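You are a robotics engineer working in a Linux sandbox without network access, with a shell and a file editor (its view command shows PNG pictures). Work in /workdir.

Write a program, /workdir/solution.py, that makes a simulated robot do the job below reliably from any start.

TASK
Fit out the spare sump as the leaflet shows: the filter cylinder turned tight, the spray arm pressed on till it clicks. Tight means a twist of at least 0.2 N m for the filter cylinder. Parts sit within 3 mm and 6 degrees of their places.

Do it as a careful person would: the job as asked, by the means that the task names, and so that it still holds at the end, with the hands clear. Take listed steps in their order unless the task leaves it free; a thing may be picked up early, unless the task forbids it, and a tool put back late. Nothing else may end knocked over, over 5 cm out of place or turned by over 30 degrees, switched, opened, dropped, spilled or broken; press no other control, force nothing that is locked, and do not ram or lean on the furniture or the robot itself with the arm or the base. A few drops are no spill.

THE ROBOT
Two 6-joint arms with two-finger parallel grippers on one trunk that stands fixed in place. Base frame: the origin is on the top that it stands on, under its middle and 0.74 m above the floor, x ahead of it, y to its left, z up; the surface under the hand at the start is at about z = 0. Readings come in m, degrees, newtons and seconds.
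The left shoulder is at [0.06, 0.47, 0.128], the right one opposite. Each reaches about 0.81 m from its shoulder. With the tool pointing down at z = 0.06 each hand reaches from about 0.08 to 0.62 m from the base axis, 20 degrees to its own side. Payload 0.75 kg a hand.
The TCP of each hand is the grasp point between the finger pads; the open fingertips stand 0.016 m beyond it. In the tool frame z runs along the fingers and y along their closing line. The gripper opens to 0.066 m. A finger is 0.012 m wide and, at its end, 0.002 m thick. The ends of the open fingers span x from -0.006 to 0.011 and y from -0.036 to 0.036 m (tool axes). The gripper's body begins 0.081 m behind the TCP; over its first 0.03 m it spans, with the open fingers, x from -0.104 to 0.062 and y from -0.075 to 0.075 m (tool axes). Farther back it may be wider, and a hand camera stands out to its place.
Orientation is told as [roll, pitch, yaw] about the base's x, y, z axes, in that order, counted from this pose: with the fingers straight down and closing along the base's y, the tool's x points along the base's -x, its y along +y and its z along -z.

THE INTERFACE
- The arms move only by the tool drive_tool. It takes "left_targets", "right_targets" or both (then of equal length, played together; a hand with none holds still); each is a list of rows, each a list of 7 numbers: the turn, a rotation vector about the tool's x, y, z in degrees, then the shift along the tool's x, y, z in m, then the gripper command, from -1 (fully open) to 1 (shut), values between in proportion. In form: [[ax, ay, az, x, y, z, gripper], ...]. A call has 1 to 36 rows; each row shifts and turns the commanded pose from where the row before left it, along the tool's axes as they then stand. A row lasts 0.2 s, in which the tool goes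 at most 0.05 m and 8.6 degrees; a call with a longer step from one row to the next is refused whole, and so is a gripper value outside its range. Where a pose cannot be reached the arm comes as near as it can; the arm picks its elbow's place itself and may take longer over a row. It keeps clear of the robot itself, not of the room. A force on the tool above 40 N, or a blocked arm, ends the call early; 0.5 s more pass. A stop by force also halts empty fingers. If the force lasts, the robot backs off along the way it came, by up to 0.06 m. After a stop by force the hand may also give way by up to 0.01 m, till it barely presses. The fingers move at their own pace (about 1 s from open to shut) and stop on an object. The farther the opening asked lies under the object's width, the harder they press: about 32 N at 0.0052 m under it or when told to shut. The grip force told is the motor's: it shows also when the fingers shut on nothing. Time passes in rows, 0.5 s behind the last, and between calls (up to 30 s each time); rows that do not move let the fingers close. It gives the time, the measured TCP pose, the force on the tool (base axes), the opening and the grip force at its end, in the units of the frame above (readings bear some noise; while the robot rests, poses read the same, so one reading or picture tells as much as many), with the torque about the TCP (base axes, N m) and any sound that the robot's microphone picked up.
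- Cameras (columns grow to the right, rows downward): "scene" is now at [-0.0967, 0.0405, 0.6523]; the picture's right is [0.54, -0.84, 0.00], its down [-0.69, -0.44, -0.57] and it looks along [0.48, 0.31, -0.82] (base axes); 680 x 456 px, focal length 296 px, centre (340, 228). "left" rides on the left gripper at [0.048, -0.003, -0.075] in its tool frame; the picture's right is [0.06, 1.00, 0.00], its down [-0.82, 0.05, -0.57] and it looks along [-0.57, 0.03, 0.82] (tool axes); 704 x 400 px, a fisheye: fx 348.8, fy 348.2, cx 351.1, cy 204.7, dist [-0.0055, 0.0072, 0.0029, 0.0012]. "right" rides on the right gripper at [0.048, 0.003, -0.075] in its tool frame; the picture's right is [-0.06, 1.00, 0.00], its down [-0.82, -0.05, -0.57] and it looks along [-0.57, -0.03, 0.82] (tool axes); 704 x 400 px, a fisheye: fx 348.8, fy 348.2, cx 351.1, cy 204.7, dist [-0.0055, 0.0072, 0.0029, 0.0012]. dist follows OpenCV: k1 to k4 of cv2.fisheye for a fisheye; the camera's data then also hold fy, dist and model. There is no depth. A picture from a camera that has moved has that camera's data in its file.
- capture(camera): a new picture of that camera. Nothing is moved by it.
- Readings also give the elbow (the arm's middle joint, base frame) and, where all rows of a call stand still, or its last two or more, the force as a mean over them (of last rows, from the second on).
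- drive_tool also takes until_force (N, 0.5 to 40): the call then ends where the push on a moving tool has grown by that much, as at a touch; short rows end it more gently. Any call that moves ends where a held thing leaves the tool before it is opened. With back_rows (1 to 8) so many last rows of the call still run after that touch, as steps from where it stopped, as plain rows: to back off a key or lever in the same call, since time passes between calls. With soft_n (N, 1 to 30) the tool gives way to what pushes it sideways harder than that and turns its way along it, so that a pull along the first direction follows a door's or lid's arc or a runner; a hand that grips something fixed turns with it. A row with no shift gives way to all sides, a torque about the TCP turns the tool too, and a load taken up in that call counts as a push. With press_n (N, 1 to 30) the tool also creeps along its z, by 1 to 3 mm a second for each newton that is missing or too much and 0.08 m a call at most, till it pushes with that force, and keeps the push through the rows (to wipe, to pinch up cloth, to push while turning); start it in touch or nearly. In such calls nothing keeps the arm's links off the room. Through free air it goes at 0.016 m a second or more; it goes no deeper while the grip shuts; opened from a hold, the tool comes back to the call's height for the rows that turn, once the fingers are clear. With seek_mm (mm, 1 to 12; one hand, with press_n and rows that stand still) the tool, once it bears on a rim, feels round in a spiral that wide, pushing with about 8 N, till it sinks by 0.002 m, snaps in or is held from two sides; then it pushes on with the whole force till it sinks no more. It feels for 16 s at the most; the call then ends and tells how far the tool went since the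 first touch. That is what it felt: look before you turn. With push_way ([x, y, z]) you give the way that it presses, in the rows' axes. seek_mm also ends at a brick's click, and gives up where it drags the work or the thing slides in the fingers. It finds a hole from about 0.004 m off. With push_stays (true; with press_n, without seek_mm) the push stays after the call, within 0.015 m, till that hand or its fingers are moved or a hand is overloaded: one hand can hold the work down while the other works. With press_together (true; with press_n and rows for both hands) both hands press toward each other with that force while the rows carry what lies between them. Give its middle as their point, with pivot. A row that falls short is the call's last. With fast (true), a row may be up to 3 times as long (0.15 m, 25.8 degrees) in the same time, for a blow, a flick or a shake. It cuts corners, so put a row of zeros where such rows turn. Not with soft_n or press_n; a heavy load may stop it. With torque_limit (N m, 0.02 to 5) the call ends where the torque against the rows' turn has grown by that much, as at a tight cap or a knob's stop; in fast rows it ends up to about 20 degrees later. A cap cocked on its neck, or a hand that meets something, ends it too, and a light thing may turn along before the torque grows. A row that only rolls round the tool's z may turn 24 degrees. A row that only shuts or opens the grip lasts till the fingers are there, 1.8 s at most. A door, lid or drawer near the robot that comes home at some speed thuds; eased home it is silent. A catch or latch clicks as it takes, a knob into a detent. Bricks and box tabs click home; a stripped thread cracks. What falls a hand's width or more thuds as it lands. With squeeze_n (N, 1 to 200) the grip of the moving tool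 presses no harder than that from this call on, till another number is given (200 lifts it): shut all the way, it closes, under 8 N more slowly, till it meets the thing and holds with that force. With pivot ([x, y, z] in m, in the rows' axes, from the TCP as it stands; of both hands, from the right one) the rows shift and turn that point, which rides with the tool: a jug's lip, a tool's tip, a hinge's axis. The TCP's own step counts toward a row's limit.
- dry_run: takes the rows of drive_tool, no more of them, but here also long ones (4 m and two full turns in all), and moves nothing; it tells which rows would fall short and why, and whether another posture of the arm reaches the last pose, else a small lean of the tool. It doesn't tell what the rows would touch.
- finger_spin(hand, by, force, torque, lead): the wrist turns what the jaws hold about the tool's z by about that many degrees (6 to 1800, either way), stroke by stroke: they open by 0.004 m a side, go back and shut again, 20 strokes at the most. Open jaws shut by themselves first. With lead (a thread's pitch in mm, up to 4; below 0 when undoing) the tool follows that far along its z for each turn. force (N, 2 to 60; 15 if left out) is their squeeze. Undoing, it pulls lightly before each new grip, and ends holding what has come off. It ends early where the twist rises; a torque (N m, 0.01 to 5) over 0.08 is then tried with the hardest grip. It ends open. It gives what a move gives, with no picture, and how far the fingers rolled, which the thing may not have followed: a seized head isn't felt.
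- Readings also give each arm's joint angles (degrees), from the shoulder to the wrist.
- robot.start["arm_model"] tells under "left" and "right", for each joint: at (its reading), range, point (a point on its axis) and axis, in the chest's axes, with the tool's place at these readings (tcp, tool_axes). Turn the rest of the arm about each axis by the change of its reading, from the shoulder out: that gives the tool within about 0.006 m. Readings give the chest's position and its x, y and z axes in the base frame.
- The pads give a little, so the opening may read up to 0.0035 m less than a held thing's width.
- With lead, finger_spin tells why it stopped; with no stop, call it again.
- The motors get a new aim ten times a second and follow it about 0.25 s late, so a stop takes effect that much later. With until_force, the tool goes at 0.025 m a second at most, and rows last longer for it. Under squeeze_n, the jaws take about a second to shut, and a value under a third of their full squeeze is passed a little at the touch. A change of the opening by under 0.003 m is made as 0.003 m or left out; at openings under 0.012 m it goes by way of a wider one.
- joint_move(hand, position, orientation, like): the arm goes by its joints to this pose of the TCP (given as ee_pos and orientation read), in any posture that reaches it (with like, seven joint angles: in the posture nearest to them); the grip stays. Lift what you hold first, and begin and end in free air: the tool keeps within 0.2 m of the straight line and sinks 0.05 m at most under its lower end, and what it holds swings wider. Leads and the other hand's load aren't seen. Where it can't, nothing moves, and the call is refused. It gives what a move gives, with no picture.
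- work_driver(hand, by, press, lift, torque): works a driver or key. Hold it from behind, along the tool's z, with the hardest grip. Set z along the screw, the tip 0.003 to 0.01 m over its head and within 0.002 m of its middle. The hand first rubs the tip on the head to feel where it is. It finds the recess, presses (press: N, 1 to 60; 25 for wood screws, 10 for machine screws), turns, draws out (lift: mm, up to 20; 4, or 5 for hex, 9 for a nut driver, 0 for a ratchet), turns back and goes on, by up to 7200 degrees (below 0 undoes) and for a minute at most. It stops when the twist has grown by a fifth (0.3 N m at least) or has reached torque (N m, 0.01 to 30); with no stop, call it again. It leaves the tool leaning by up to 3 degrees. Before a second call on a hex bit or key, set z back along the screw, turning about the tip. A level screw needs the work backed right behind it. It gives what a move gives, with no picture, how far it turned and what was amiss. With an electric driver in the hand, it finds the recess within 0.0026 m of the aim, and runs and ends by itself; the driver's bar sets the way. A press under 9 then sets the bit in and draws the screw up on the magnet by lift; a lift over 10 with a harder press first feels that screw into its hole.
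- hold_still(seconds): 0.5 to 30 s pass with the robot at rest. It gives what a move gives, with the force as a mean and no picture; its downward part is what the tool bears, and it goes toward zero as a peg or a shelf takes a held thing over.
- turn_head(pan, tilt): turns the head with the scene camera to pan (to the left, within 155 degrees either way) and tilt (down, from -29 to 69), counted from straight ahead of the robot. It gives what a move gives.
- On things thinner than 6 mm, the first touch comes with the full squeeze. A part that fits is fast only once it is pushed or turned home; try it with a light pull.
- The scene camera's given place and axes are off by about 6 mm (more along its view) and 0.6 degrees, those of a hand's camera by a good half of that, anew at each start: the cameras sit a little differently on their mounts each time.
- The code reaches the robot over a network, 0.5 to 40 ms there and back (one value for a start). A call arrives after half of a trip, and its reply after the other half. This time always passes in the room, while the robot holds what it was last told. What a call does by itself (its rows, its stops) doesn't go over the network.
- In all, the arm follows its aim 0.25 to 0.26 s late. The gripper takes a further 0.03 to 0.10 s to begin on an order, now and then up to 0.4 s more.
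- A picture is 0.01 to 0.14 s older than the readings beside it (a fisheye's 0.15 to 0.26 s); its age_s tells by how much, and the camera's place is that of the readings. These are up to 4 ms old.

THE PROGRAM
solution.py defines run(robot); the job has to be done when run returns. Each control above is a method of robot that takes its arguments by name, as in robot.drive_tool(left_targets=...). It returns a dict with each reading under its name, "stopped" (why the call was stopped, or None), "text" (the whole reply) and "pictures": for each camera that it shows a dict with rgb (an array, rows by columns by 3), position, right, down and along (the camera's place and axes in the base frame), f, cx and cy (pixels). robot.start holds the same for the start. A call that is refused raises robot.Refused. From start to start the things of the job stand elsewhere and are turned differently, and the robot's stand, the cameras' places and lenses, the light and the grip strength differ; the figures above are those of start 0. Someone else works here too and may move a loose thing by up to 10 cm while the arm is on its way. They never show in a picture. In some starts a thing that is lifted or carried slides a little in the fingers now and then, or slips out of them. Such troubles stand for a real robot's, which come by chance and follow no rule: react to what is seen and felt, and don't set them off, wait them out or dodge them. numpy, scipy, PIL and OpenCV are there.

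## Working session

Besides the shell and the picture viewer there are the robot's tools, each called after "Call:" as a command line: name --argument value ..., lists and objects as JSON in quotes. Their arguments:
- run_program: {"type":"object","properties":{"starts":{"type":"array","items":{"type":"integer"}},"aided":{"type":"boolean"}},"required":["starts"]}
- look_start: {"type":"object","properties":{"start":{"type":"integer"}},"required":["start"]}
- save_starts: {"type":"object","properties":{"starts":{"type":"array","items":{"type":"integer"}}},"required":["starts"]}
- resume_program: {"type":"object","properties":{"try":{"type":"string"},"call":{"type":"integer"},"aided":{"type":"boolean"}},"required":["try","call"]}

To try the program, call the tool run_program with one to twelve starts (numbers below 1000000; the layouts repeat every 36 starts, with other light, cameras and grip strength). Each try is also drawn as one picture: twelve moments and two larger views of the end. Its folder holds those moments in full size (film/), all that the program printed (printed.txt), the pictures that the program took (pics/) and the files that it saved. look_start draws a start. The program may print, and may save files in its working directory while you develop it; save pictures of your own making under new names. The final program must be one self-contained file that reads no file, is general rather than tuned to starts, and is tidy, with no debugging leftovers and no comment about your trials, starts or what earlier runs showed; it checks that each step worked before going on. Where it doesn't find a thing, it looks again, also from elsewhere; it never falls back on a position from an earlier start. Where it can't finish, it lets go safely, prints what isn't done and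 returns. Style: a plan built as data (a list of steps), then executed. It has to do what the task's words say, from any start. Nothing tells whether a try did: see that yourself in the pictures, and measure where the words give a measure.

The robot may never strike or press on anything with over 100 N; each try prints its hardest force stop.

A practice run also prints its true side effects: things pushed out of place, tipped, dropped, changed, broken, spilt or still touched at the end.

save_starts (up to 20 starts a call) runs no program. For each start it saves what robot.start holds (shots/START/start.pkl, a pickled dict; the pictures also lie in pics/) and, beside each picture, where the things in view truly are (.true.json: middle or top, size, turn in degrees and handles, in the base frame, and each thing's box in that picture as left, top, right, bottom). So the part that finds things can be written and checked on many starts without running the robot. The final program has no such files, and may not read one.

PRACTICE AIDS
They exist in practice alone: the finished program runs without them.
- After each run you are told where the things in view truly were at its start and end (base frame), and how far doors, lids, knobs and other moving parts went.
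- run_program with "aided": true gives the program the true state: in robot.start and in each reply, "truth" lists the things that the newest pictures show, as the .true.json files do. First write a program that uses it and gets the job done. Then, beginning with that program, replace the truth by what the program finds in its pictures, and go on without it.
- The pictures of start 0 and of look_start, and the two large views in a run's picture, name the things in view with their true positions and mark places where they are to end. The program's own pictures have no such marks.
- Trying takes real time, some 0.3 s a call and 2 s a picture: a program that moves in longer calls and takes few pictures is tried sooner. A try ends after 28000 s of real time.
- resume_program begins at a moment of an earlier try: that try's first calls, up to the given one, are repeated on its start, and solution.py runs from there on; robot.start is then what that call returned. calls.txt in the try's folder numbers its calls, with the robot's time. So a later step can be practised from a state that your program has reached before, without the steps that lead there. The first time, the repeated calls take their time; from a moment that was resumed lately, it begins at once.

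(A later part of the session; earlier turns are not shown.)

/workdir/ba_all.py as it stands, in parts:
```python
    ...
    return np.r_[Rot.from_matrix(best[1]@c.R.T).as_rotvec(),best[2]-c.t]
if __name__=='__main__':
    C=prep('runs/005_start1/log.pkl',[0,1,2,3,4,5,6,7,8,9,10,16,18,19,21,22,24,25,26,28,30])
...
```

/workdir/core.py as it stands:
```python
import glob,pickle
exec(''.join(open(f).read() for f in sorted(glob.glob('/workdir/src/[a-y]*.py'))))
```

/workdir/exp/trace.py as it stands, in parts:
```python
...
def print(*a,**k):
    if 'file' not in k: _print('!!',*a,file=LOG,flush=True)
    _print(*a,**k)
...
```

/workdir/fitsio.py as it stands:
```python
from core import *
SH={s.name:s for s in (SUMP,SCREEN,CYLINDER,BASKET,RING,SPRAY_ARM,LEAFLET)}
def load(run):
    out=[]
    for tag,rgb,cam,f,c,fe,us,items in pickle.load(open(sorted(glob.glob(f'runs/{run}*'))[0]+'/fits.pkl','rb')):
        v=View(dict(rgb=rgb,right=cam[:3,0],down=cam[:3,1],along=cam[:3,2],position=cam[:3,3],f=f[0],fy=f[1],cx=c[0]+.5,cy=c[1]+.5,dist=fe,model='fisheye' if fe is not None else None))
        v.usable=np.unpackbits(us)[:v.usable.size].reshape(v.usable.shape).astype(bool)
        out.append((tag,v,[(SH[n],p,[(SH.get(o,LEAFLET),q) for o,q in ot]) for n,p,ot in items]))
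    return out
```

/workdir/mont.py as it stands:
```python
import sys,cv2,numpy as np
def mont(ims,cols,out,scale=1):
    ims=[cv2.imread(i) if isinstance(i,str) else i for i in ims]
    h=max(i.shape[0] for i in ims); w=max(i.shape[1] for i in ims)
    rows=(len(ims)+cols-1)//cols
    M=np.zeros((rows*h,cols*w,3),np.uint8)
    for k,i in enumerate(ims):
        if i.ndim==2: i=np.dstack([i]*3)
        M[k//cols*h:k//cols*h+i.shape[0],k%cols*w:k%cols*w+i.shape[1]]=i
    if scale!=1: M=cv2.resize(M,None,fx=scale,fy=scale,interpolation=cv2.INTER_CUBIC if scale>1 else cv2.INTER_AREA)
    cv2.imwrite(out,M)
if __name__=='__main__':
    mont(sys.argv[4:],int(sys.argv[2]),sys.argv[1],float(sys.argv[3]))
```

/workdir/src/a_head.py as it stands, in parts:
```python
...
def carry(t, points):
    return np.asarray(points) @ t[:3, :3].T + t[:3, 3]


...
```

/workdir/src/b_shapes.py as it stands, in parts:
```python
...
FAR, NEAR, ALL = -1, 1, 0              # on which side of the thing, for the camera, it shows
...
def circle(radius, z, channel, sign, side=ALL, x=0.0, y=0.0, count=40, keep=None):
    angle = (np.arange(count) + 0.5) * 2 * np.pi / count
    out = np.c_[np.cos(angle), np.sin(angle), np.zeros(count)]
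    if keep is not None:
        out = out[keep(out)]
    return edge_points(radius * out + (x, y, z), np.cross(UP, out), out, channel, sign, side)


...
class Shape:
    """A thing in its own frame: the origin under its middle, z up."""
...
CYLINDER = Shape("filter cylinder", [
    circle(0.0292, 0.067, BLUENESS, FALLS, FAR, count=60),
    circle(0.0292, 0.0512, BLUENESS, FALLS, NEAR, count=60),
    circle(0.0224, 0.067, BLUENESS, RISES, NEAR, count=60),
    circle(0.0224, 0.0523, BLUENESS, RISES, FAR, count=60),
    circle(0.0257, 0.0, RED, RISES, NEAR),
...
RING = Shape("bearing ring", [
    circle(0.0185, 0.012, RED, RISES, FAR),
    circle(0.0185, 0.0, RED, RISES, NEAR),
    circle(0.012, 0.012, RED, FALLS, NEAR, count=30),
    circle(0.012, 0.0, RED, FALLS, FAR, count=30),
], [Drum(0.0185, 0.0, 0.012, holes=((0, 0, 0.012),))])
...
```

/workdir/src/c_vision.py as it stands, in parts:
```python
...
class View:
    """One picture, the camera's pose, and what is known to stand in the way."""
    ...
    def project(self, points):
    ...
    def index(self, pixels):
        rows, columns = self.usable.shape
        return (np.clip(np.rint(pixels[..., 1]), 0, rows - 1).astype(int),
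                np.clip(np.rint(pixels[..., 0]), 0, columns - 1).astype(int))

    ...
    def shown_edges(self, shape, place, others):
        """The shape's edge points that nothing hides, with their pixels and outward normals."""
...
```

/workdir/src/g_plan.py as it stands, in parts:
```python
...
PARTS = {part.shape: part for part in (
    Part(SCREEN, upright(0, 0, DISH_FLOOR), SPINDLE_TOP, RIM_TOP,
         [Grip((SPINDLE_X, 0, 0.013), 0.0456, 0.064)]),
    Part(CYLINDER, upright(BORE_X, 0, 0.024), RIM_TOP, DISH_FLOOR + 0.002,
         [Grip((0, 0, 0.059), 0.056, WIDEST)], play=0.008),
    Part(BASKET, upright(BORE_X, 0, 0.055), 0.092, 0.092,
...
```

```bash
cd /workdir && cat > lg.sh <<'E'
#!/bin/bash
# lg.sh RUN START from_regex [n]
awk "/$3/{f=1} f" runs/$1_start$2/log.txt | grep -v "^      ->" | cut -c1-${5:-190} | head -${4:-40}
E
chmod +x lg.sh; echo ---0; ./lg.sh 020 0 "fit filter cyl" 16; grep SURVEY runs/020_start0/log.txt | cut -c1-230; echo ---6; head -12 runs/020_start6/log.txt | cut -c1-250; echo ---11; ./lg.sh 020 11 "take flat" 30 230
```

```text
---0
== #69 18s fit filter cylinder
 #69 HOLD filter cylinder left direct=True w0.056 z0.059 yaw150 tilt-20 cost2.8 at [474.8 -27.9   0. ] z[0. 0.] yaw0.0
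  #69 route left n32 to [440.  -8. 159.] worst 0.0
     arrived [-1.6 -1.8 -2.2  0.6 -0.2 -0.4]
    d15 #72 cylinder 0.67 n80 [ 0.7 -0.5 -1.2 -0.2 -0.1 -0.8]  T([0.479, -0.026, 0.034], 172.0, 0)
== #72 18s take filter cylinder
    d16 #75 cylinder 0.68 n81 [-0.5 -0.8 -0.7 -0.5  0.2 -1.2]  T([0.479, -0.026, 0.034], 172.0, 0)
    d17 #78 cylinder 0.47 n57 [ 0.  -1.1 -0.3 -0.1  0.1  2.2]  T([0.479, -0.026, 0.034], 172.0, 0)
!! Trouble as I try to set the filter cylinder into the bore: the filter cylinder isn't where it was.
== #78 19s recover
== #78 19s fit filter cylinder
  #78 route left n42 to [260. 540. 300.] worst 0.0
     arrived [-5.4  2.6 -2.  -1.8 -1.1  0.1]
 #83 SURVEY [('leaf', 405, -304, 0), ('leaf', 516, 237, -2), ('sump', 313, 234, -91), ('scre', 313, 234, -91), ('arm', 363, 84, 1), ('cyli', 366, 303, 0), ('bask', 367, -19, 130), ('ring', 4
 #83 HOLD filter cylinder left direct=True w0.056 z0.059 yaw-135 tilt-0 cost7.0 at [366.4 303.    0. ] z[0. 0.] yaw0.0
  #83 route left n29 to [364. 301. 167.] worst 0.0
 #5 SURVEY [('leaf', 411, -314, 0), ('leaf', 523, 226, 0)]
 #8 SURVEY [('leaf', 523, 223, 0), ('leaf', 415, -310, 0), ('sump', 317, 228, -96), ('scre', 368, 440, -48), ('arm', 368, 76, 1), ('cyli', 477, -34, 0), ('bask', 374, -29, 130), ('ring', 474, 153, 0)]
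 #83 SURVEY [('leaf', 405, -304, 0), ('leaf', 516, 237, -2), ('sump', 313, 234, -91), ('scre', 313, 234, -91), ('arm', 363, 84, 1), ('cyli', 366, 303, 0), ('bask', 367, -19, 130), ('ring', 467, 160, 0)]
 #90 SURVEY [('leaf', 405, -304, 0), ('leaf', 516, 237, -2), ('sump', 313, 234, -91), ('scre', 313, 234, -91), ('arm', 363, 84, 1), ('cyli', 470, -27, 0), ('bask', 367, -19, 130), ('ring', 467, 160, 0)]
 #105 SURVEY [('leaf', 408, -307, 0), ('leaf', 519, 233, 0), ('sump', 315, 234, -91), ('scre', 315, 234, -91), ('arm', 364, 84, 1), ('cyli', 370, 303, 0), ('bask', 370, -19, 130), ('ring', 470, 160, 0)]
 #112 SURVEY [('leaf', 408, -307, 0), ('leaf', 519, 233, 0), ('sump', 315, 234, -91), ('scre', 315, 234, -91), ('arm', 364, 84, 1), ('cyli', 473, -27, 0), ('bask', 370, -19, 130), ('ring', 470, 160, 0)]
---6
== #0 0s get_bearings
 #5 SURVEY [('leaf', 528, -49, -2), ('leaf', 545, 645, 2), ('leaf', 425, -604, -2), ('sump', 321, -59, -87), ('scre', 204, 185, -80), ('arm', 296, -244, 5), ('cyli', 460, -140, 0), ('bask', 368, -379, 70), ('ring', 526, -325, 0)]
  #5 route right n21 to [299. -93. 220.] worst 0.0
     arrived [-2.7  0.5 -7.4 -1.5  0.3  0.3]
    d-1 #8 fingers 0.97 n78 [-1.8 -5.8  6.4 -0.1  0.1  0.3] 
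    d0 #8 sump 0.54 n104 [-20.6 -12.7   1.1   0.5   0.5   7.7] 
      -> [308.  -76.   -0.1] z[ 0. -0.] yaw-81.7 slack [-0.4  0.3 -0.2 -0.7  0.   1. ]
  #8 route right n11 to [ 324. -113.  200.] worst 0.0
     arrived [ 2.  -1.2 -0.3 -0.1  0.  -0.6]
    d0 #11 fingers 1.00 n80 [ 3.3 -5.   6.4 -0.1 -0.   0.2] 
    d1 #11 sump 0.53 n104 [-1.6  2.3  4.   1.   0.7  0.3] 
      -> [309.7 -78.1   1.9] z[ 0.3 -0.4] yaw-81.7 slack [-0.4  0.3  0.  -1.4  0.   1.3]
---11
== #18 14s take flat filter screen
    d4 #21 r screen 0.82 n180 [ 0.  -0.2  0.7 -0.1  0.1 -0.1]  T([0.33, 0.088, 0.011], -62.0, 0)
    d5 #24 r screen 0.85 n168 [ 0.9 -0.4  0.3  0.1 -0.4 -0.8]  T([0.33, 0.088, 0.011], -62.0, 0)
   #32 settle(8) [-0.5  0.7  0.7  0.2 -0.1  0.1]
   #34 settle(0) [ 1.1 -0.   1.3  0.2 -0.   0. ]
   #35 open 0.0 0.046 F [-3.1 -7.8  0.5] [ 0.09 -0.01  0.06] [297.2 125.6  20.3] z[10.4 16.9] yaw58.9
    d6 #37 r screen 0.89 n123 [ 0.8 -0.4  0.3 -0.2 -0.1  0. ]  T([0.331, 0.088, 0.011], -62.0, 0)
== #38 14s set_in
  #38 route right n26 to [308. -71. 190.] worst 7.5
  #39 stopped in row 13 (right hand): the held thing left the tool; the commanded pose is now the measured one []
!! Trouble as I try to lay the flat filter screen into the sump: the flat filter screen slipped out of the fingers.
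== #39 15s recover
== #39 15s fit flat filter screen
  #39 route right n46 to [ 260. -540.  300.] worst 0.0
     arrived [ 0.1  0.7 -4.8  1.2  0.4  0.5]
 #44 SURVEY [('leaf', 527, 573, 0), ('leaf', 409, -643, 2), ('sump', 313, -108, -89), ('scre', 351, -84, 0), ('arm', 269, -260, 175), ('cyli', 496, -362, 0), ('bask', 368, -357, 119), ('ring', 256, -364, 0)]
!! Trouble as I try to lay the flat filter screen into the sump: neither hand can get at the flat filter screen.
== #44 26s recover
== #44 26s fit flat filter screen
!! Trouble as I try to lay the flat filter screen into the sump: neither hand can get at the flat filter screen.
== #44 27s recover
== #44 27s fit flat filter screen
!! Trouble as I try to lay the flat filter screen into the sump: neither hand can get at the flat filter screen.
== #44 29s recover
== #44 29s fit flat filter screen
!! Trouble as I try to lay the flat filter screen into the sump: neither hand can get at the flat filter screen.
== #44 31s recover
!! Not done: lay the flat filter screen into the sump; set the filter cylinder into the bore; turn the filter cylinder tight; set the strainer basket into the cylinder; put the bearing ring over the spindle; put the spray arm on t
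```

```bash
cd /workdir && python3 - <<'E'
from mont import mont
mont(['runs/020_start0/d016.jpg','runs/020_start0/d017.jpg','runs/020_start6/d000.jpg','runs/020_start6/d001.jpg'],2,'v/a.png',1.0)
E
ls runs/020_start11/film runs/020_start0/pics | head -40
```

```text
runs/020_start0/pics:
000_left.json
000_left.png
000_right.json
000_right.png
000_scene.json
000_scene.png
006_scene.json
006_scene.png
009_scene.json
009_scene.png
013_left.json
013_left.png
017_left.json
017_left.png
021_left.json
021_left.png
025_left.json
025_left.png
028_left.json
028_left.png
032_left.json
032_left.png
039_left.json
039_left.png
044_left.json
044_left.png
047_left.json
047_left.png
083_left.json
083_left.png
087_left.json
087_left.png
090_left.json
090_left.png
093_left.json
093_left.png
099_scene.json
099_scene.png
103_left.json
```

View /workdir/v/a.png

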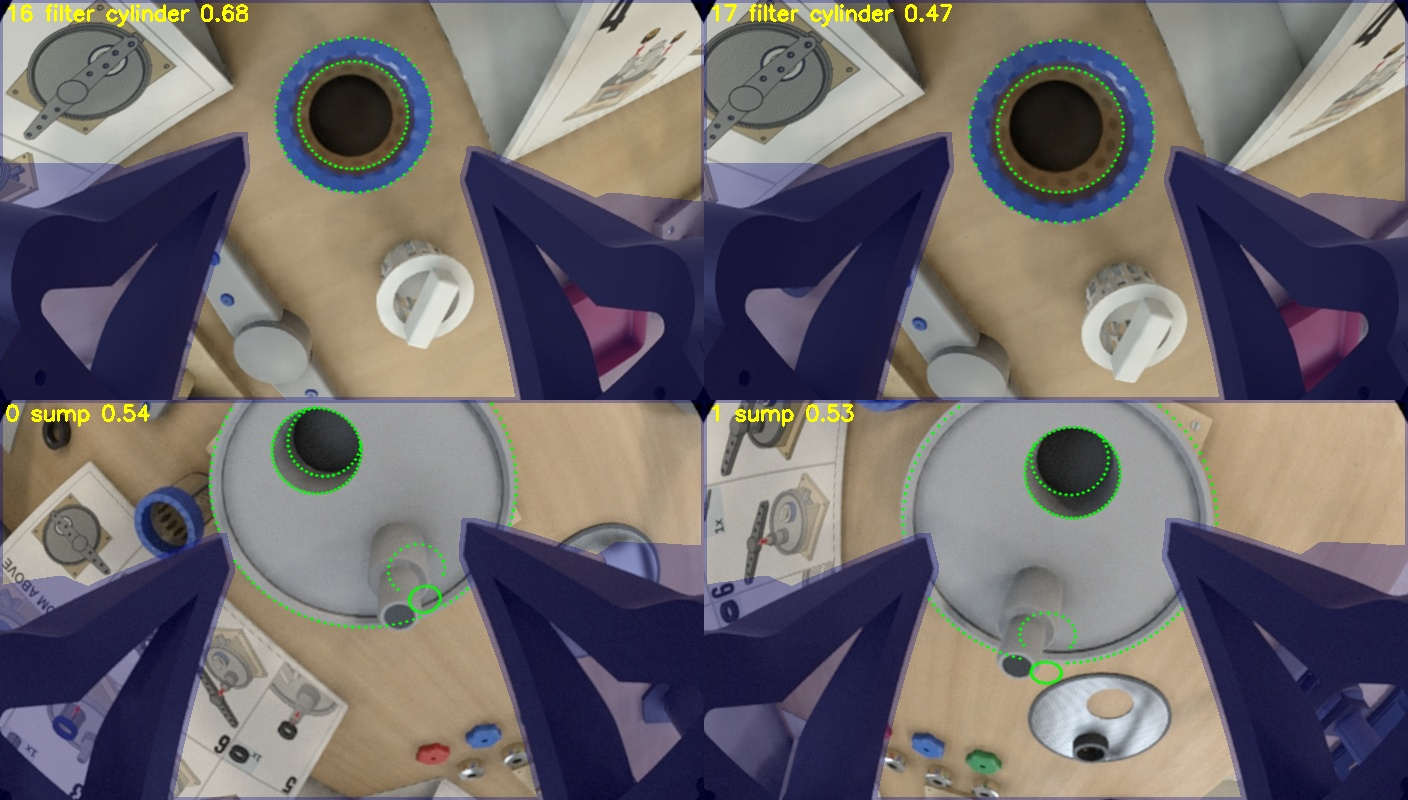

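View /workdir/runs/020_start11/film.png

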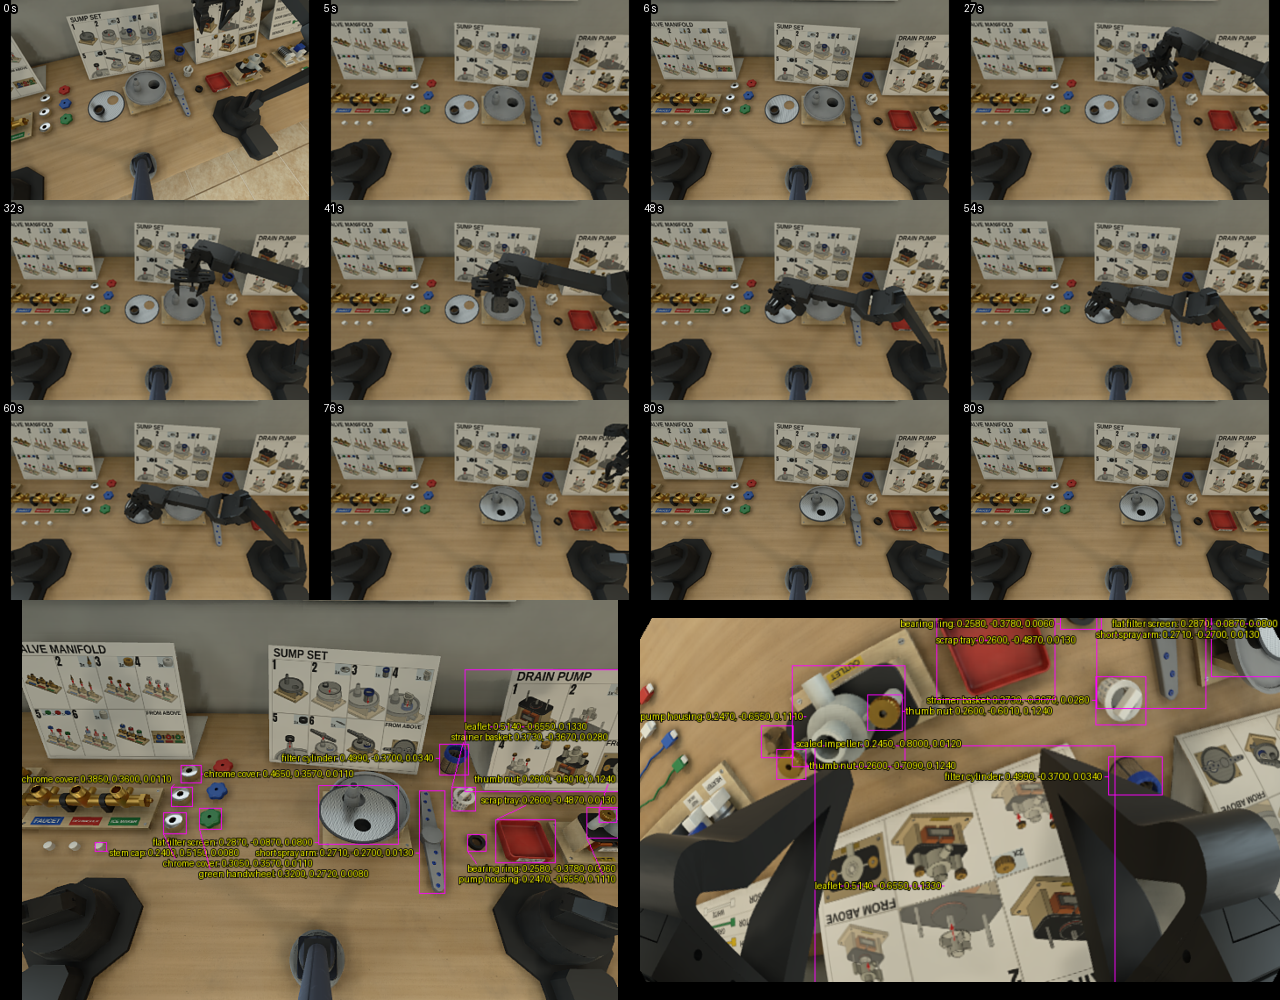

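```bash
cd /workdir && echo ---3; ./lg.sh 020 3 "take filter cyl" 32 200; grep -A12 "put_down" runs/020_start3/log.txt | cut -c1-200 | head -16; echo ---4; ./lg.sh 020 4 "take spray" 22 250; echo ---9;  grep -B6 -A12 "passed its limit" runs/020_start9/log.txt | grep -v "^      ->" | cut -c1-180 | head -20
```

```text
---3
== #67 17s take filter cylinder
    d16 #70 cylinder 0.68 n82 [ 0.4 -0.1 -0.5 -0.1 -0.3 -2.9]  T([0.428, -0.01, 0.034], -87.0, 0)
    d17 #73 cylinder 0.82 n98 [-0.   0.8 -0.8  0.3 -0.2 -2.9]  T([0.428, -0.01, 0.034], -87.0, 0)
   #81 settle(8) [ 0.9  0.6  2.8 -0.1 -0.1  0.2]
   #83 settle(0) [-0.3 -0.9 -1.2 -0.  -0.1 -0.1]
   #84 open 0.0 0.0576 F [-3.9  5.8 -0.3] [-0.01  0.03  0.05] [434.1  -2.2  64. ] z[17.  -9.6] yaw-30.2
    d18 #86 cylinder 0.55 n58 [-0.3  0.2 -0.6  0.   0.1  1.3]  T([0.428, -0.01, 0.034], -87.0, 0)
== #87 18s set_in
  #87 route left n24 to [328. 196. 168.] worst 0.1
     arrived [-0.8 -0.9  5.4 -0.7 -0.2 -0.1]
    d19 #90 cylinder 0.74 n78 [-0.3 -2.   0.3 -2.2  0.4  0.1]  T([0.32, 0.194, 0.143], 19.0, 1)
    d20 #90 cylinder 0.74 n78 [-0.3 -2.   0.3 -2.2  0.4  0.1]  T([0.32, 0.194, 0.143], 19.0, 1)
    load slide [-1.8  0.2 -0.9 -0.1 -2.2 -0.2] gap 0.0576
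    d21 #90 sump 0.97 n76 [ 0.7  0.   0.4 -0.   0.1 -0.1] 
    d22 #93 cylinder 0.75 n79 [ 0.1  0.1  0.1  0.1 -0.1  0. ]  T([0.32, 0.197, 0.125], 20.0, 2)
    d23 #93 cylinder 0.75 n79 [ 0.1  0.1  0.1  0.1 -0.1  0. ]  T([0.32, 0.197, 0.125], 20.0, 2)
    load slide [ 0.1  0.1 -0.  -0.   0.1 -0. ] gap 0.0576
    d24 #93 sump 1.00 n77 [ 0.6  0.3  0.4  0.1 -0.2 -0.1] 
   #96 settle(2) [ 0.1 -0.3 -0.2  0.1  0.  -0.2]
   #99 lower 11 from 146.8 True [329.6 195.5 137.5] z[ 5.3 21.5] yaw76.0 F [ 1.4 -3.   8.2] [0.6 0.3] foot 73.3  T([0.322, 0.197, 0.108], 19.0, 3)
   #103 settle(3) [ 0.5 -0.3  0.3 -0.3 -0.1 -0. ]
   #105 lower 6 from 142.8 False [328.7 196.1 137.5] z[ 4.7 21.3] yaw75.8 F [-1.  -0.7  5.9] [-0.3  1. ] foot 73.3  T([0.321, 0.198, 0.108], 19.0, 4)
   #112 lower 58 from 137.5 True [324.1 177.5 125. ] z[ 7.1 18.7] yaw74.4 F [ -0.4 -11.6  21.1]  foot 60.7  T([0.318, 0.186, 0.099], 18.0, 27)
   #117 settle(4) [-0.5 -0.2 -0.9 -0.   0.  -0.2]
   #119 lower 6 from 141.5 False [330.2 193.4 136.1] z[ 5.  21.1] yaw75.9 F [ 0.6 -1.3  3.9] [-0.  -1.8] foot 71.9  T([0.323, 0.196, 0.108], 21.0, 9)
   #120 lower 58 from 136.1 True [330.  193.2 135.9] z[ 5.2 21.1] yaw75.9 F [-1.3 -2.5 11.6]  foot 71.8  T([0.322, 0.196, 0.108], 21.0, 9)
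   #123 settle(2) [ 0.1 -0.2  0.6 -0.   0.   0.1]
   #125 lower 6 from 143.0 False [329.  195.9 137. ] z[ 5.1 21.1] yaw75.7 F [ 0.4 -1.2  1.3] [-0.6 -0.3] foot 72.8  T([0.322, 0.199, 0.109], 21.0, 9)
   #126 lower 58 from 137.0 True [328.7 195.5 135.4] z[ 5.3 21.2] yaw75.5 F [ 1.8 -4.5  9. ]  foot 71.2  T([0.321, 0.198, 0.107], 21.0, 9)
   #129 settle(2) [ 0.5 -0.2  0.7 -0.1  0.1  0.1]
   #131 lower 6 from 143.1 False [328.2 196.8 135.9] z[ 4.9 21.2] yaw75.8 F [ 0.3 -0.9  1.6] [-0.2  0.6] foot 71.7  T([0.321, 0.2, 0.108], 21.0, 9)
   #133 lower 58 from 135.9 True [328.  193.3 134.6] z[ 5.6 20.8] yaw75.4 F [ 1.1 -1.8 10.3]  foot 70.4  T([0.321, 0.197, 0.107], 21.0, 12)
== #257 20s put_down
 SPOT [140. 180.   0.] z[0. 0.] yaw120.0
  #257 route left n12 to [140. 175. 104.] worst 0.1
     arrived [ 2.7 -1.3  2.9 -0.5 -0.5  0.2]
   #264 lower 30 from 75.9 True [139.5 171.9  58.2] z[-0.3 21.2] yaw89.3 F [-1.1 -4.4  9.4] [-0.5 -2.6] foot -6.0  T([0.128, 0.186, 0.04], 32.0, 49)
   #266 open 0.066 0.066 F [-0.5 -2.4 -0.4] [-0.02  0.02  0.07] [140.6 174.6  57.9] z[-0.5 21.6] yaw89.4
== #267 21s fit filter cylinder
 #267 HOLD filter cylinder left direct=True w0.056 z0.059 yaw-0 tilt-0 cost0.0 at [140.2 178.1   0. ] z[0. 0.] yaw120.0
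  #267 route left n17 to [143. 178. 167.] worst 0.0
     arrived [-0.  -0.9  1.4 -0.5  0.1 -0.8]
    d25 #270 cylinder 0.19 n15 [-0.1 -0.1 -0.   0.   0.  -3.7]  T([0.122, 0.173, 0.028], 5.0, 86)
!! Trouble as I try to set the filter cylinder into the bore: the filter cylinder isn't where it was.
== #270 33s recover
---4
== #283 53s take spray arm
    d62 #286 pray arm 0.92 n123 [-0.1  0.1 -0.7 -0.  -0.   0.1]  T([0.308, -0.285, 0.013], 3.0, 0)
    d63 #289 pray arm 0.90 n113 [ 1.3  0.2 -0.5 -0.  -0.   0. ]  T([0.308, -0.285, 0.013], 3.0, 0)
   #291 settle(2) [-0.3 -0.3 -1.2 -0.1  0.1 -0.2]
   #293 settle(0) [-0.4 -0.1 -0.8 -0.  -0.3  0.1]
   #294 open 0.0 0.049 F [-0.9 -1.8  3.5] [-0.07 -0.2   0.  ] [ 302.2 -279.2   17.8] z[-6.1 -0.6] yaw4.9
    d64 #296 pray arm 0.83 n87 [ 0.7 -0.3 -0.7 -0.  -0.   0.3]  T([0.308, -0.285, 0.013], 4.0, 0)
== #297 53s set_in
  #297 route right n28 to [313. -16. 188.] worst 0.0
  #298 stopped in row 7 (right hand): the held thing left the tool; the commanded pose is now the measured one ['heard: thud']
!! Trouble as I try to put the spray arm on the spindle: the spray arm slipped out of the fingers.
== #298 53s recover
== #298 53s fit spray arm
  #298 route right n37 to [ 260. -540.  300.] worst 0.0
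     arrived [-1.3  0.3 -3.6  1.1  0.3  0.2]
 #303 SURVEY [('leaf', 519, 632, 0), ('leaf', 510, -37, -2), ('leaf', 420, -600, 0), ('sump', 314, -59, -89), ('scre', 314, -59, -89), ('cyli', 314, -99, -89), ('bask', 314, -99, 90), ('ring', 313, -19, 46), ('arm', 316, -276, 5)]
 #303 HOLD spray arm right direct=True w0.0483 z0.012 yaw-175 tilt6 cost0.1 at [ 316. -276.    0.] z[0. 0.] yaw5.0
  #303 route right n38 to [ 324. -275.  120.] worst 0.0
     arrived [ 3.8 -3.2  1.  -1.  -0.7 -0.3]
    d65 #307 pray arm 1.00 n135 [ 0.9  0.9 -0.5  0.  -0.   0.5]  T([0.317, -0.283, 0.013], 5.0, 0)
== #307 58s take spray arm
    d66 #310 pray arm 0.92 n121 [-0.2  0.1 -0.8 -0.1 -0.   0. ]  T([0.317, -0.283, 0.013], 5.0, 0)
---9
   #104 settle(3) [ 0.3 -0.5  0.7 -0.1  0.2 -0.1]
   #108 lower 6 from 102.1 False [314.9 -21.6  94.7] z[ 4.5 -4.4] yaw-44.2 F [-1.1 -8.4  6.3] [ 0.7 -0.5] foot 76.9  T([0.321, -0.064, 0.087], -89.0, 0)
   #110 lower 15 from 94.7 True [314.7 -21.8  94. ] z[ 4.7 -4.4] yaw-44.3 F [ -3.  -10.2  14.7]  foot 76.1  T([0.321, -0.064, 0.086], -89.0, 1)
   #119 settle(8) [-1.  -0.5 -0.9 -0.2  0.   0.2]
   #120 lower 6 from 100.5 True [314.6 -21.6  98.9] z[ 4.5 -4.4] yaw-44.1 F [ -5.4 -10.7   7.4] [-0.8 -0.5] foot 81.1  T([0.321, -0.064, 0.091], -89.0, 0)
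   #129 settle(8) [ 0.  -1.3 -0.6 -0.3 -0.1 -0.1]
  #132 stopped in row 3 (right hand): the force on the tool passed its limit at 40 N (the readings are from after the stop); the commanded pose is now the measured one []
!! Trouble as I try to lay the flat filter screen into the sump: the right arm was stopped: stopped in row 3 (right hand): the force on the tool passed its limit at 40 N (the readi
== #132 22s recover
== #132 22s put_down
 SPOT [140. 120.   0.] z[0. 0.] yaw60.0
  #132 route right n53 to [121.  82.  58.] worst 1.5
     arrived [ 0.8  0.5 -6.8 -0.8 -0.5 -0.4]
   #140 lower 30 from 33.8 True [119.5  83.4  17.6] z[-1.5  6.1] yaw105.4 F [-1.9  2.2  8.3] [-1.5  1.8] foot -0.2  T([0.141, 0.123, 0.011], 60.0, 0)
   #142 open 0.056499999999999995 0.0568 F [0.6 7.  0.3] [-0.08  0.05  0.01] [121.9  81.7  18. ] z[-1.3  6.1] yaw105.3
== #143 28s fit flat filter screen
 #143 HOLD flat filter screen right direct=True w0.0456 z0.013 yaw-60 tilt-6 cost0.1 at [139.2 120.2   0. ] z[0. 0.] yaw60.0
  #143 route right n3 to [126.  73. 120.] worst 0.0
     arrived [ 0.8 -0.3  0.9  0.2  0.3 -0.2]
    d17 #146 r screen 0.81 n165 [ 0.7 -0.1 -0.9  0.2  0.1  3. ]  T([0.141, 0.12, 0.011], 60.0, 0)
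```

```bash
cd /workdir && cat > zoomfit.py <<'E'
# zoomfit.py shape-substring "run:idx run:idx ..." cols size
from fitsio import *
import sys
cache={}
def get(r):
    if r not in cache: cache[r]=load(r)
    return cache[r]
def tile(v,sh,p,ot,size=350,dots=True):
    px=v.project(carry(p,sh.corners)); c=(px.min(0)+px.max(0))/2; h=(px.max(0)-px.min(0)).max()/2*1.15
    s=size/(2*h); M=np.array([[s,0,size/2-s*c[0]],[0,s,size/2-s*c[1]]])
    g=110/np.percentile(v.rgb.mean(2),70)*1.3
    im=cv2.warpAffine(np.clip((v.rgb[:,:,::-1]*g/255)**.7*255,0,255).astype(np.uint8),M,(size,size),flags=cv2.INTER_CUBIC)
    e,q,n=v.shown_edges(sh,p,ot); q=q[v.usable[v.index(q)]]
    if dots:
        for u in q@M[:,:2].T+M[:,2]: cv2.circle(im,tuple((u*4).astype(int).tolist()),4,(0,255,0),-1,cv2.LINE_AA,2)
    return im
if __name__=='__main__':
    ims=[]
    for it in sys.argv[1].split():
        r,i=it.split(':'); tag,v,items=get(r)[int(i)]; sh,p,ot=items[0]
        im=tile(v,sh,p,ot,int(sys.argv[3])); cv2.putText(im,it,(3,14),0,.5,(0,255,255),1); ims.append(im)
    n=int(sys.argv[2])
    while len(ims)%n: ims.append(ims[0]*0)
    cv2.imwrite('v/a.png',np.vstack([np.hstack(ims[i:i+n]) for i in range(0,len(ims),n)]))
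E
python3 zoomfit.py "020_start0:15 020_start0:17 020_start3:17 020_start3:18 020_start3:22 019:18 019:22 019:29" 4 400
```

```text
(no output)
```

View /workdir/v/a.png

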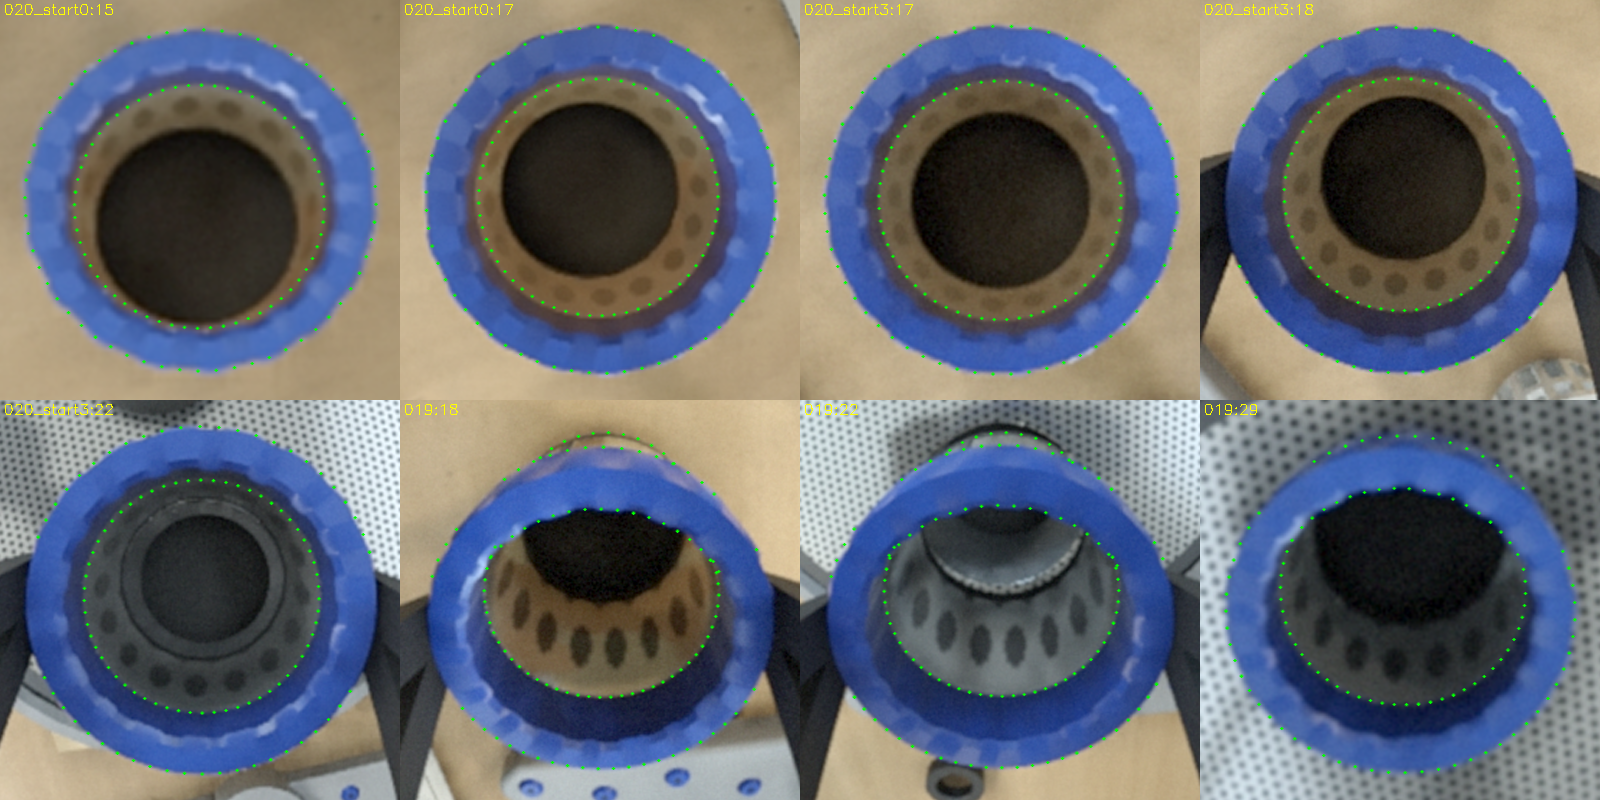

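```bash
cd /workdir && cat > grp.py <<'E'
# per-edge-group statistics over recorded fits
from fitsio import *
import sys,os
def allfits(name,pats):
    out=[]
    for pat in pats:
        for d in sorted(glob.glob(f'runs/{pat}*')):
            if not os.path.exists(d+'/fits.pkl'): continue
            last=None
            for i,(tag,rgb,cam,f,c,fe,us,items) in enumerate(pickle.load(open(d+'/fits.pkl','rb'))):
                n,p,ot=items[0]
                if n!=name or float(tag.split()[-1])<.4 or (last is not None and np.allclose(last,cam)): continue
                last=cam
                v=View(dict(rgb=rgb,right=cam[:3,0],down=cam[:3,1],along=cam[:3,2],position=cam[:3,3],f=f[0],fy=f[1],cx=c[0]+.5,cy=c[1]+.5,dist=fe,model='fisheye'))
                v.usable=np.unpackbits(us)[:v.usable.size].reshape(v.usable.shape).astype(bool)
                ctx='table' if p[2,3]<.01 or n=='sump' else 'seated' if p[2,3]<PARTS[SH[n]].seat[2,3]+.008 else 'held'
                out.append((f'{d[5:]}:{i}',ctx,v,p,[(SH[o],q) for o,q in ot]))
    return out
def profile(v,shape,p,ot,group,mm=np.arange(-2.5,2.6,.25)):
    s=Shape('g',[group],shape.solids); e,px,n=v.shown_edges(s,p,ot); ok=v.usable[v.index(px)]
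    if ok.sum()<5: return None
    e,px,n=e[ok],px[ok],n[ok]
    sc=((v.project(carry(p,e['at']+1e-3*e['out']))-px)*n).sum(1); sc=np.maximum(sc,.3*np.median(sc))
    at=px[:,None]+(sc[:,None]*mm)[...,None]*n[:,None]
    pr=np.array([map_coordinates(v.sharp[c],[at[...,1]+n[:,None,1]*.5,at[...,0]+n[:,None,0]*.5],order=1)-map_coordinates(v.sharp[c],[at[...,1]-n[:,None,1]*.5,at[...,0]-n[:,None,0]*.5],order=1) for c in range(4)])
    return np.median(pr,1),len(e)
def report(shape,groups,fits):
    mm=np.arange(-2.5,2.6,.25)
    for gname,g in groups.items():
        for ctx in ('table','held','seated'):
            rs=[r for r in (profile(v,shape,p,ot,g) for _,c,v,p,ot in fits if c==ctx) if r]
            if not rs: continue
            P=np.array([r[0] for r in rs]); line=f'{gname:14s}{ctx:7s} v{len(rs):3d} n{np.mean([r[1] for r in rs]):3.0f} '
            for c,cn in enumerate(('L','Bn','R','B')):
                m=np.median(P[:,c],0); k=abs(m*np.exp(-(mm/3)**2)).argmax(); sg=np.sign(m[k])
                w=abs(mm-mm[k])<.8; pk=(sg*P[:,c][:,w]).max(1); at=mm[w][(sg*P[:,c][:,w]).argmax(1)]
                line+=f'| {cn} {sg*np.median(pk):5.1f}(lo{np.percentile(pk,15):4.1f})@{np.mean(at):5.2f}±{np.std(at):.2f} '
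            print(line)
if __name__=='__main__':
    pats=['018','019','02']
    C=lambda r,z,side=ALL,**k: circle(r,z,0,0,side,count=60,**k)
    report(CYLINDER,dict(topFAR=C(.0292,.067,FAR),lowNEAR=C(.0292,.0512,NEAR),inNEAR=C(.0224,.067,NEAR),inTopFAR=C(.0224,.067,FAR),inLowFAR=C(.0224,.0523,FAR),footNEAR=C(.0257,0,NEAR),footIn=C(.0224,0,FAR)),allfits(CYLINDER.name,pats))
    report(RING,dict(topFAR=C(.0185,.012,FAR),footNEAR=C(.0185,0,NEAR),inNEAR=C(.012,.012,NEAR),inTopFAR=C(.012,.012,FAR),footIn=C(.012,0,FAR)),allfits(RING.name,pats))
E
export OMP_NUM_THREADS=1 OPENBLAS_NUM_THREADS=1; timeout 300 python3 grp.py
```

```text
Traceback (most recent call last):
  File "/workdir/grp.py", line 2, in <module>
    from fitsio import *
  File "/workdir/fitsio.py", line 1, in <module>
    from core import *
  File "/workdir/core.py", line 2, in <module>
    exec(''.join(open(f).read() for f in sorted(glob.glob('/workdir/src/[a-y]*.py'))))
    ~~~~^^^^^^^^^^^^^^^^^^^^^^^^^^^^^^^^^^^^^^^^^^^^^^^^^^^^^^^^^^^^^^^^^^^^^^^^^^^^^^
  File "<string>", line 13, in <module>
  File "/workdir/grp.py", line 19, in <module>
    def profile(v,shape,p,ot,group,mm=np.arange(-2.5,2.6,.25)):
                                      ^^
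NameError: name 'np' is not defined
```

```bash
cd /workdir && mv grp.py edgestat.py; export OMP_NUM_THREADS=1 OPENBLAS_NUM_THREADS=1; timeout 300 python3 edgestat.py 2>&1 | tail -40;  python3 zoomfit.py "019:52 019:54 019:55 019:56 019:59 019:63 $(grep -h 'ing ring' runs/020_start4/log.txt | awk '{print "020_start4:" substr($1,2)}' | sed -n '2p;4p;5p;9p' | tr '\n' ' ')" 5 320
```

```text
topFAR        table   v 28 n 46 | L   7.6(lo 5.4)@-0.20±0.18 | Bn -30.9(lo27.0)@-0.01±0.08 | R  20.6(lo18.7)@-0.12±0.17 | B -10.9(lo 7.9)@ 0.32±0.29 
topFAR        held    v 10 n 31 | L  15.6(lo12.0)@ 0.00±0.00 | Bn -22.5(lo19.9)@-0.03±0.08 | R  24.9(lo20.3)@-0.05±0.10 | B  -3.4(lo 2.9)@ 0.82±0.20 
topFAR        seated  v  7 n 42 | L   4.9(lo 3.8)@-0.18±0.29 | Bn -19.4(lo17.1)@-0.04±0.09 | R  13.9(lo11.4)@-0.11±0.18 | B  -9.2(lo 1.8)@-0.07±0.46 
lowNEAR       table   v 16 n 15 | L   4.3(lo 3.1)@ 0.00±0.20 | Bn -18.3(lo15.3)@ 0.17±0.26 | R  12.6(lo11.5)@ 0.09±0.32 | B  -9.1(lo 5.0)@ 0.64±0.28 
lowNEAR       held    v  8 n 16 | L   2.5(lo 0.5)@-0.34±0.30 | Bn -17.5(lo16.1)@ 0.00±0.00 | R   9.2(lo 5.6)@-0.09±0.12 | B  -9.8(lo 4.8)@ 0.28±0.15 
lowNEAR       seated  v  7 n 14 | L  -4.0(lo 3.2)@ 0.54±0.16 | Bn  -8.5(lo 7.5)@ 0.07±0.37 | R   4.1(lo 3.6)@-0.79±0.21 | B  -9.5(lo 7.7)@ 0.46±0.21 
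inNEAR        table   v 16 n 19 | L  16.3(lo12.1)@ 0.14±0.15 | Bn  20.2(lo17.5)@ 0.08±0.15 | R   8.0(lo 5.1)@ 0.27±0.21 | B  27.8(lo21.3)@ 0.12±0.12 
inNEAR        held    v  8 n 19 | L   3.4(lo 2.0)@ 0.06±0.35 | Bn  12.4(lo11.4)@-0.06±0.17 | R  -1.5(lo 1.3)@-0.19±0.27 | B  10.5(lo 9.8)@-0.06±0.21 
inNEAR        seated  v  7 n 18 | L  14.8(lo12.3)@ 0.04±0.09 | Bn  16.7(lo16.2)@-0.14±0.12 | R   7.9(lo 5.3)@ 0.07±0.11 | B  24.7(lo22.4)@-0.04±0.09 
inTopFAR      table   v 28 n 46 | L   8.5(lo 6.1)@-0.13±0.22 | Bn  13.0(lo 8.3)@-0.09±0.22 | R   4.3(lo-0.5)@-0.17±0.31 | B  15.6(lo12.9)@-0.19±0.17 
inTopFAR      held    v 10 n 41 | L   6.5(lo 5.5)@-0.35±0.20 | Bn   4.5(lo 3.8)@-0.20±0.10 | R   4.4(lo 3.4)@-0.40±0.20 | B   9.2(lo 7.4)@-0.33±0.20 
inTopFAR      seated  v  7 n 39 | L  13.0(lo10.1)@-0.18±0.11 | Bn   7.9(lo 7.6)@-0.11±0.12 | R   9.2(lo 6.8)@-0.18±0.11 | B  16.7(lo14.6)@-0.21±0.09 
inLowFAR      table   v 28 n 46 | L  -6.1(lo 4.5)@ 0.26±0.14 | Bn  10.1(lo 8.1)@ 0.30±0.26 | R  -9.8(lo 8.6)@ 0.27±0.16 | B   3.7(lo 1.9)@ 2.02±0.50 
inLowFAR      held    v 10 n 43 | L  -8.7(lo 4.9)@ 0.05±0.10 | Bn   6.0(lo 5.5)@ 0.10±0.12 | R -10.3(lo 6.9)@ 0.05±0.10 | B  -4.3(lo 1.2)@ 0.05±0.19 
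inLowFAR      seated  v  7 n 39 | L  -4.5(lo 2.9)@ 0.18±0.11 | Bn   8.3(lo 7.3)@ 0.25±0.00 | R  -7.2(lo 5.3)@ 0.21±0.09 | B   3.3(lo 2.6)@ 1.61±0.12 
footNEAR      table   v 16 n 16 | L   6.8(lo 3.8)@ 0.36±0.31 | Bn  -6.0(lo 5.4)@ 0.02±0.29 | R  11.0(lo 8.3)@ 0.30±0.27 | B  -9.9(lo 6.8)@-0.94±0.36 
footNEAR      held    v  8 n 17 | L -12.6(lo10.3)@-0.22±0.51 | Bn  -3.5(lo-0.3)@-2.50±0.00 | R -11.7(lo 8.9)@-0.28±0.51 | B -12.5(lo11.7)@-0.25±0.43 
footIn        table   v 28 n 42 | L   9.2(lo 3.9)@ 1.47±0.50 | Bn  -5.0(lo 2.6)@ 1.39±0.46 | R  11.0(lo 4.0)@ 1.39±0.40 | B   6.2(lo 2.0)@ 1.46±0.50 
footIn        held    v 10 n 34 | L -14.8(lo 4.5)@ 0.28±0.52 | Bn   0.9(lo 0.3)@ 1.88±0.52 | R -14.4(lo 4.4)@ 0.35±0.49 | B -15.0(lo 4.2)@ 0.33±0.51 
footIn        seated  v  7 n 34 | L   5.2(lo 4.5)@ 1.54±0.28 | Bn   0.2(lo-0.1)@ 0.86±0.48 | R   4.8(lo 3.7)@ 1.61±0.29 | B   5.2(lo 4.5)@ 1.64±0.37 
topFAR        table   v 12 n 33 | L  15.7(lo12.0)@ 0.23±0.12 | Bn -11.4(lo 9.7)@ 0.12±0.16 | R  21.8(lo16.2)@ 0.21±0.14 | B   9.2(lo 7.0)@ 0.27±0.12 
topFAR        held    v  6 n 23 | L  22.5(lo 8.4)@ 0.04±0.17 | Bn   0.8(lo-0.1)@ 0.62±0.24 | R  22.0(lo 7.7)@ 0.04±0.17 | B  22.6(lo 9.1)@ 0.08±0.19 
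topFAR        seated  v  3 n 23 | L  16.5(lo15.2)@ 0.25±0.00 | Bn  -1.6(lo-0.0)@ 0.42±0.42 | R  17.6(lo16.0)@ 0.25±0.00 | B  15.1(lo14.2)@ 0.25±0.00 
footNEAR      table   v 12 n 21 | L   9.6(lo 8.5)@ 0.27±0.22 | Bn  -4.8(lo 3.8)@-0.06±0.41 | R  11.9(lo10.1)@ 0.23±0.24 | B   7.4(lo 6.5)@ 0.31±0.21 
footNEAR      held    v  6 n 21 | L  15.1(lo14.6)@ 0.00±0.00 | Bn   1.2(lo 0.7)@ 0.04±0.09 | R  14.6(lo13.1)@ 0.00±0.00 | B  16.1(lo14.8)@ 0.00±0.00 
footNEAR      seated  v  3 n 21 | L   8.7(lo 6.8)@ 0.67±0.31 | Bn   1.2(lo 1.1)@ 0.75±0.20 | R   7.7(lo 6.1)@ 0.67±0.31 | B   9.0(lo 7.4)@ 0.67±0.31 
inNEAR        table   v 12 n 24 | L  -3.8(lo-0.1)@-0.62±0.41 | Bn   5.9(lo 4.5)@-0.38±0.22 | R  -6.0(lo 1.9)@-0.48±0.35 | B   4.8(lo 3.9)@ 0.21±0.38 
inNEAR        held    v  6 n 24 | L  -8.2(lo 3.3)@-0.46±0.27 | Bn   0.6(lo 0.2)@-0.46±0.39 | R  -8.0(lo 2.8)@-0.46±0.27 | B  -9.5(lo 3.2)@-0.50±0.29 
inNEAR        seated  v  3 n 24 | L -14.8(lo12.5)@-0.08±0.12 | Bn  -0.8(lo 0.8)@ 0.42±0.51 | R -13.2(lo11.8)@-0.17±0.12 | B -16.0(lo12.9)@-0.17±0.12 
inTopFAR      table   v 12 n 34 | L   6.1(lo 2.5)@ 0.29±0.20 | Bn   1.9(lo 1.1)@-1.00±0.42 | R   5.3(lo 1.9)@ 0.40±0.19 | B   6.9(lo 3.3)@ 0.33±0.24 
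inTopFAR      held    v  6 n 34 | L   8.2(lo 0.6)@ 0.38±0.24 | Bn  -1.6(lo 0.7)@ 0.29±0.27 | R   8.8(lo 0.7)@ 0.42±0.19 | B   7.0(lo 0.2)@ 0.42±0.28 
inTopFAR      seated  v  3 n  6 | L -20.2(lo18.2)@-0.33±0.24 | Bn  -0.7(lo 0.3)@ 0.67±0.66 | R -20.2(lo18.3)@-0.33±0.24 | B -19.3(lo17.8)@-0.33±0.24 
footIn        table   v 12 n 33 | L  -3.7(lo 1.4)@-0.27±0.19 | Bn   2.6(lo 1.6)@-0.15±0.22 | R  -4.5(lo 2.4)@-0.23±0.12 | B  -2.9(lo 0.8)@-0.31±0.25 
footIn        held    v  6 n 32 | L -29.9(lo12.3)@-0.04±0.09 | Bn   2.4(lo-0.4)@ 0.00±0.43 | R -31.0(lo 9.6)@-0.04±0.09 | B -27.9(lo16.9)@ 0.00±0.14 
footIn        seated  v  2 n  7 | L -18.7(lo17.6)@-0.25±0.25 | Bn   0.8(lo 0.5)@-0.38±0.12 | R -19.1(lo17.6)@-0.25±0.25 | B -18.2(lo17.3)@-0.25±0.25 Traceback (most recent call last):
  File "/workdir/zoomfit.py", line 20, in <module>
    r,i=it.split(':'); tag,v,items=get(r)[int(i)]; sh,p,ot=items[0]
                                   ~~~~~~^^^^^^^^
IndexError: list index out of range
```

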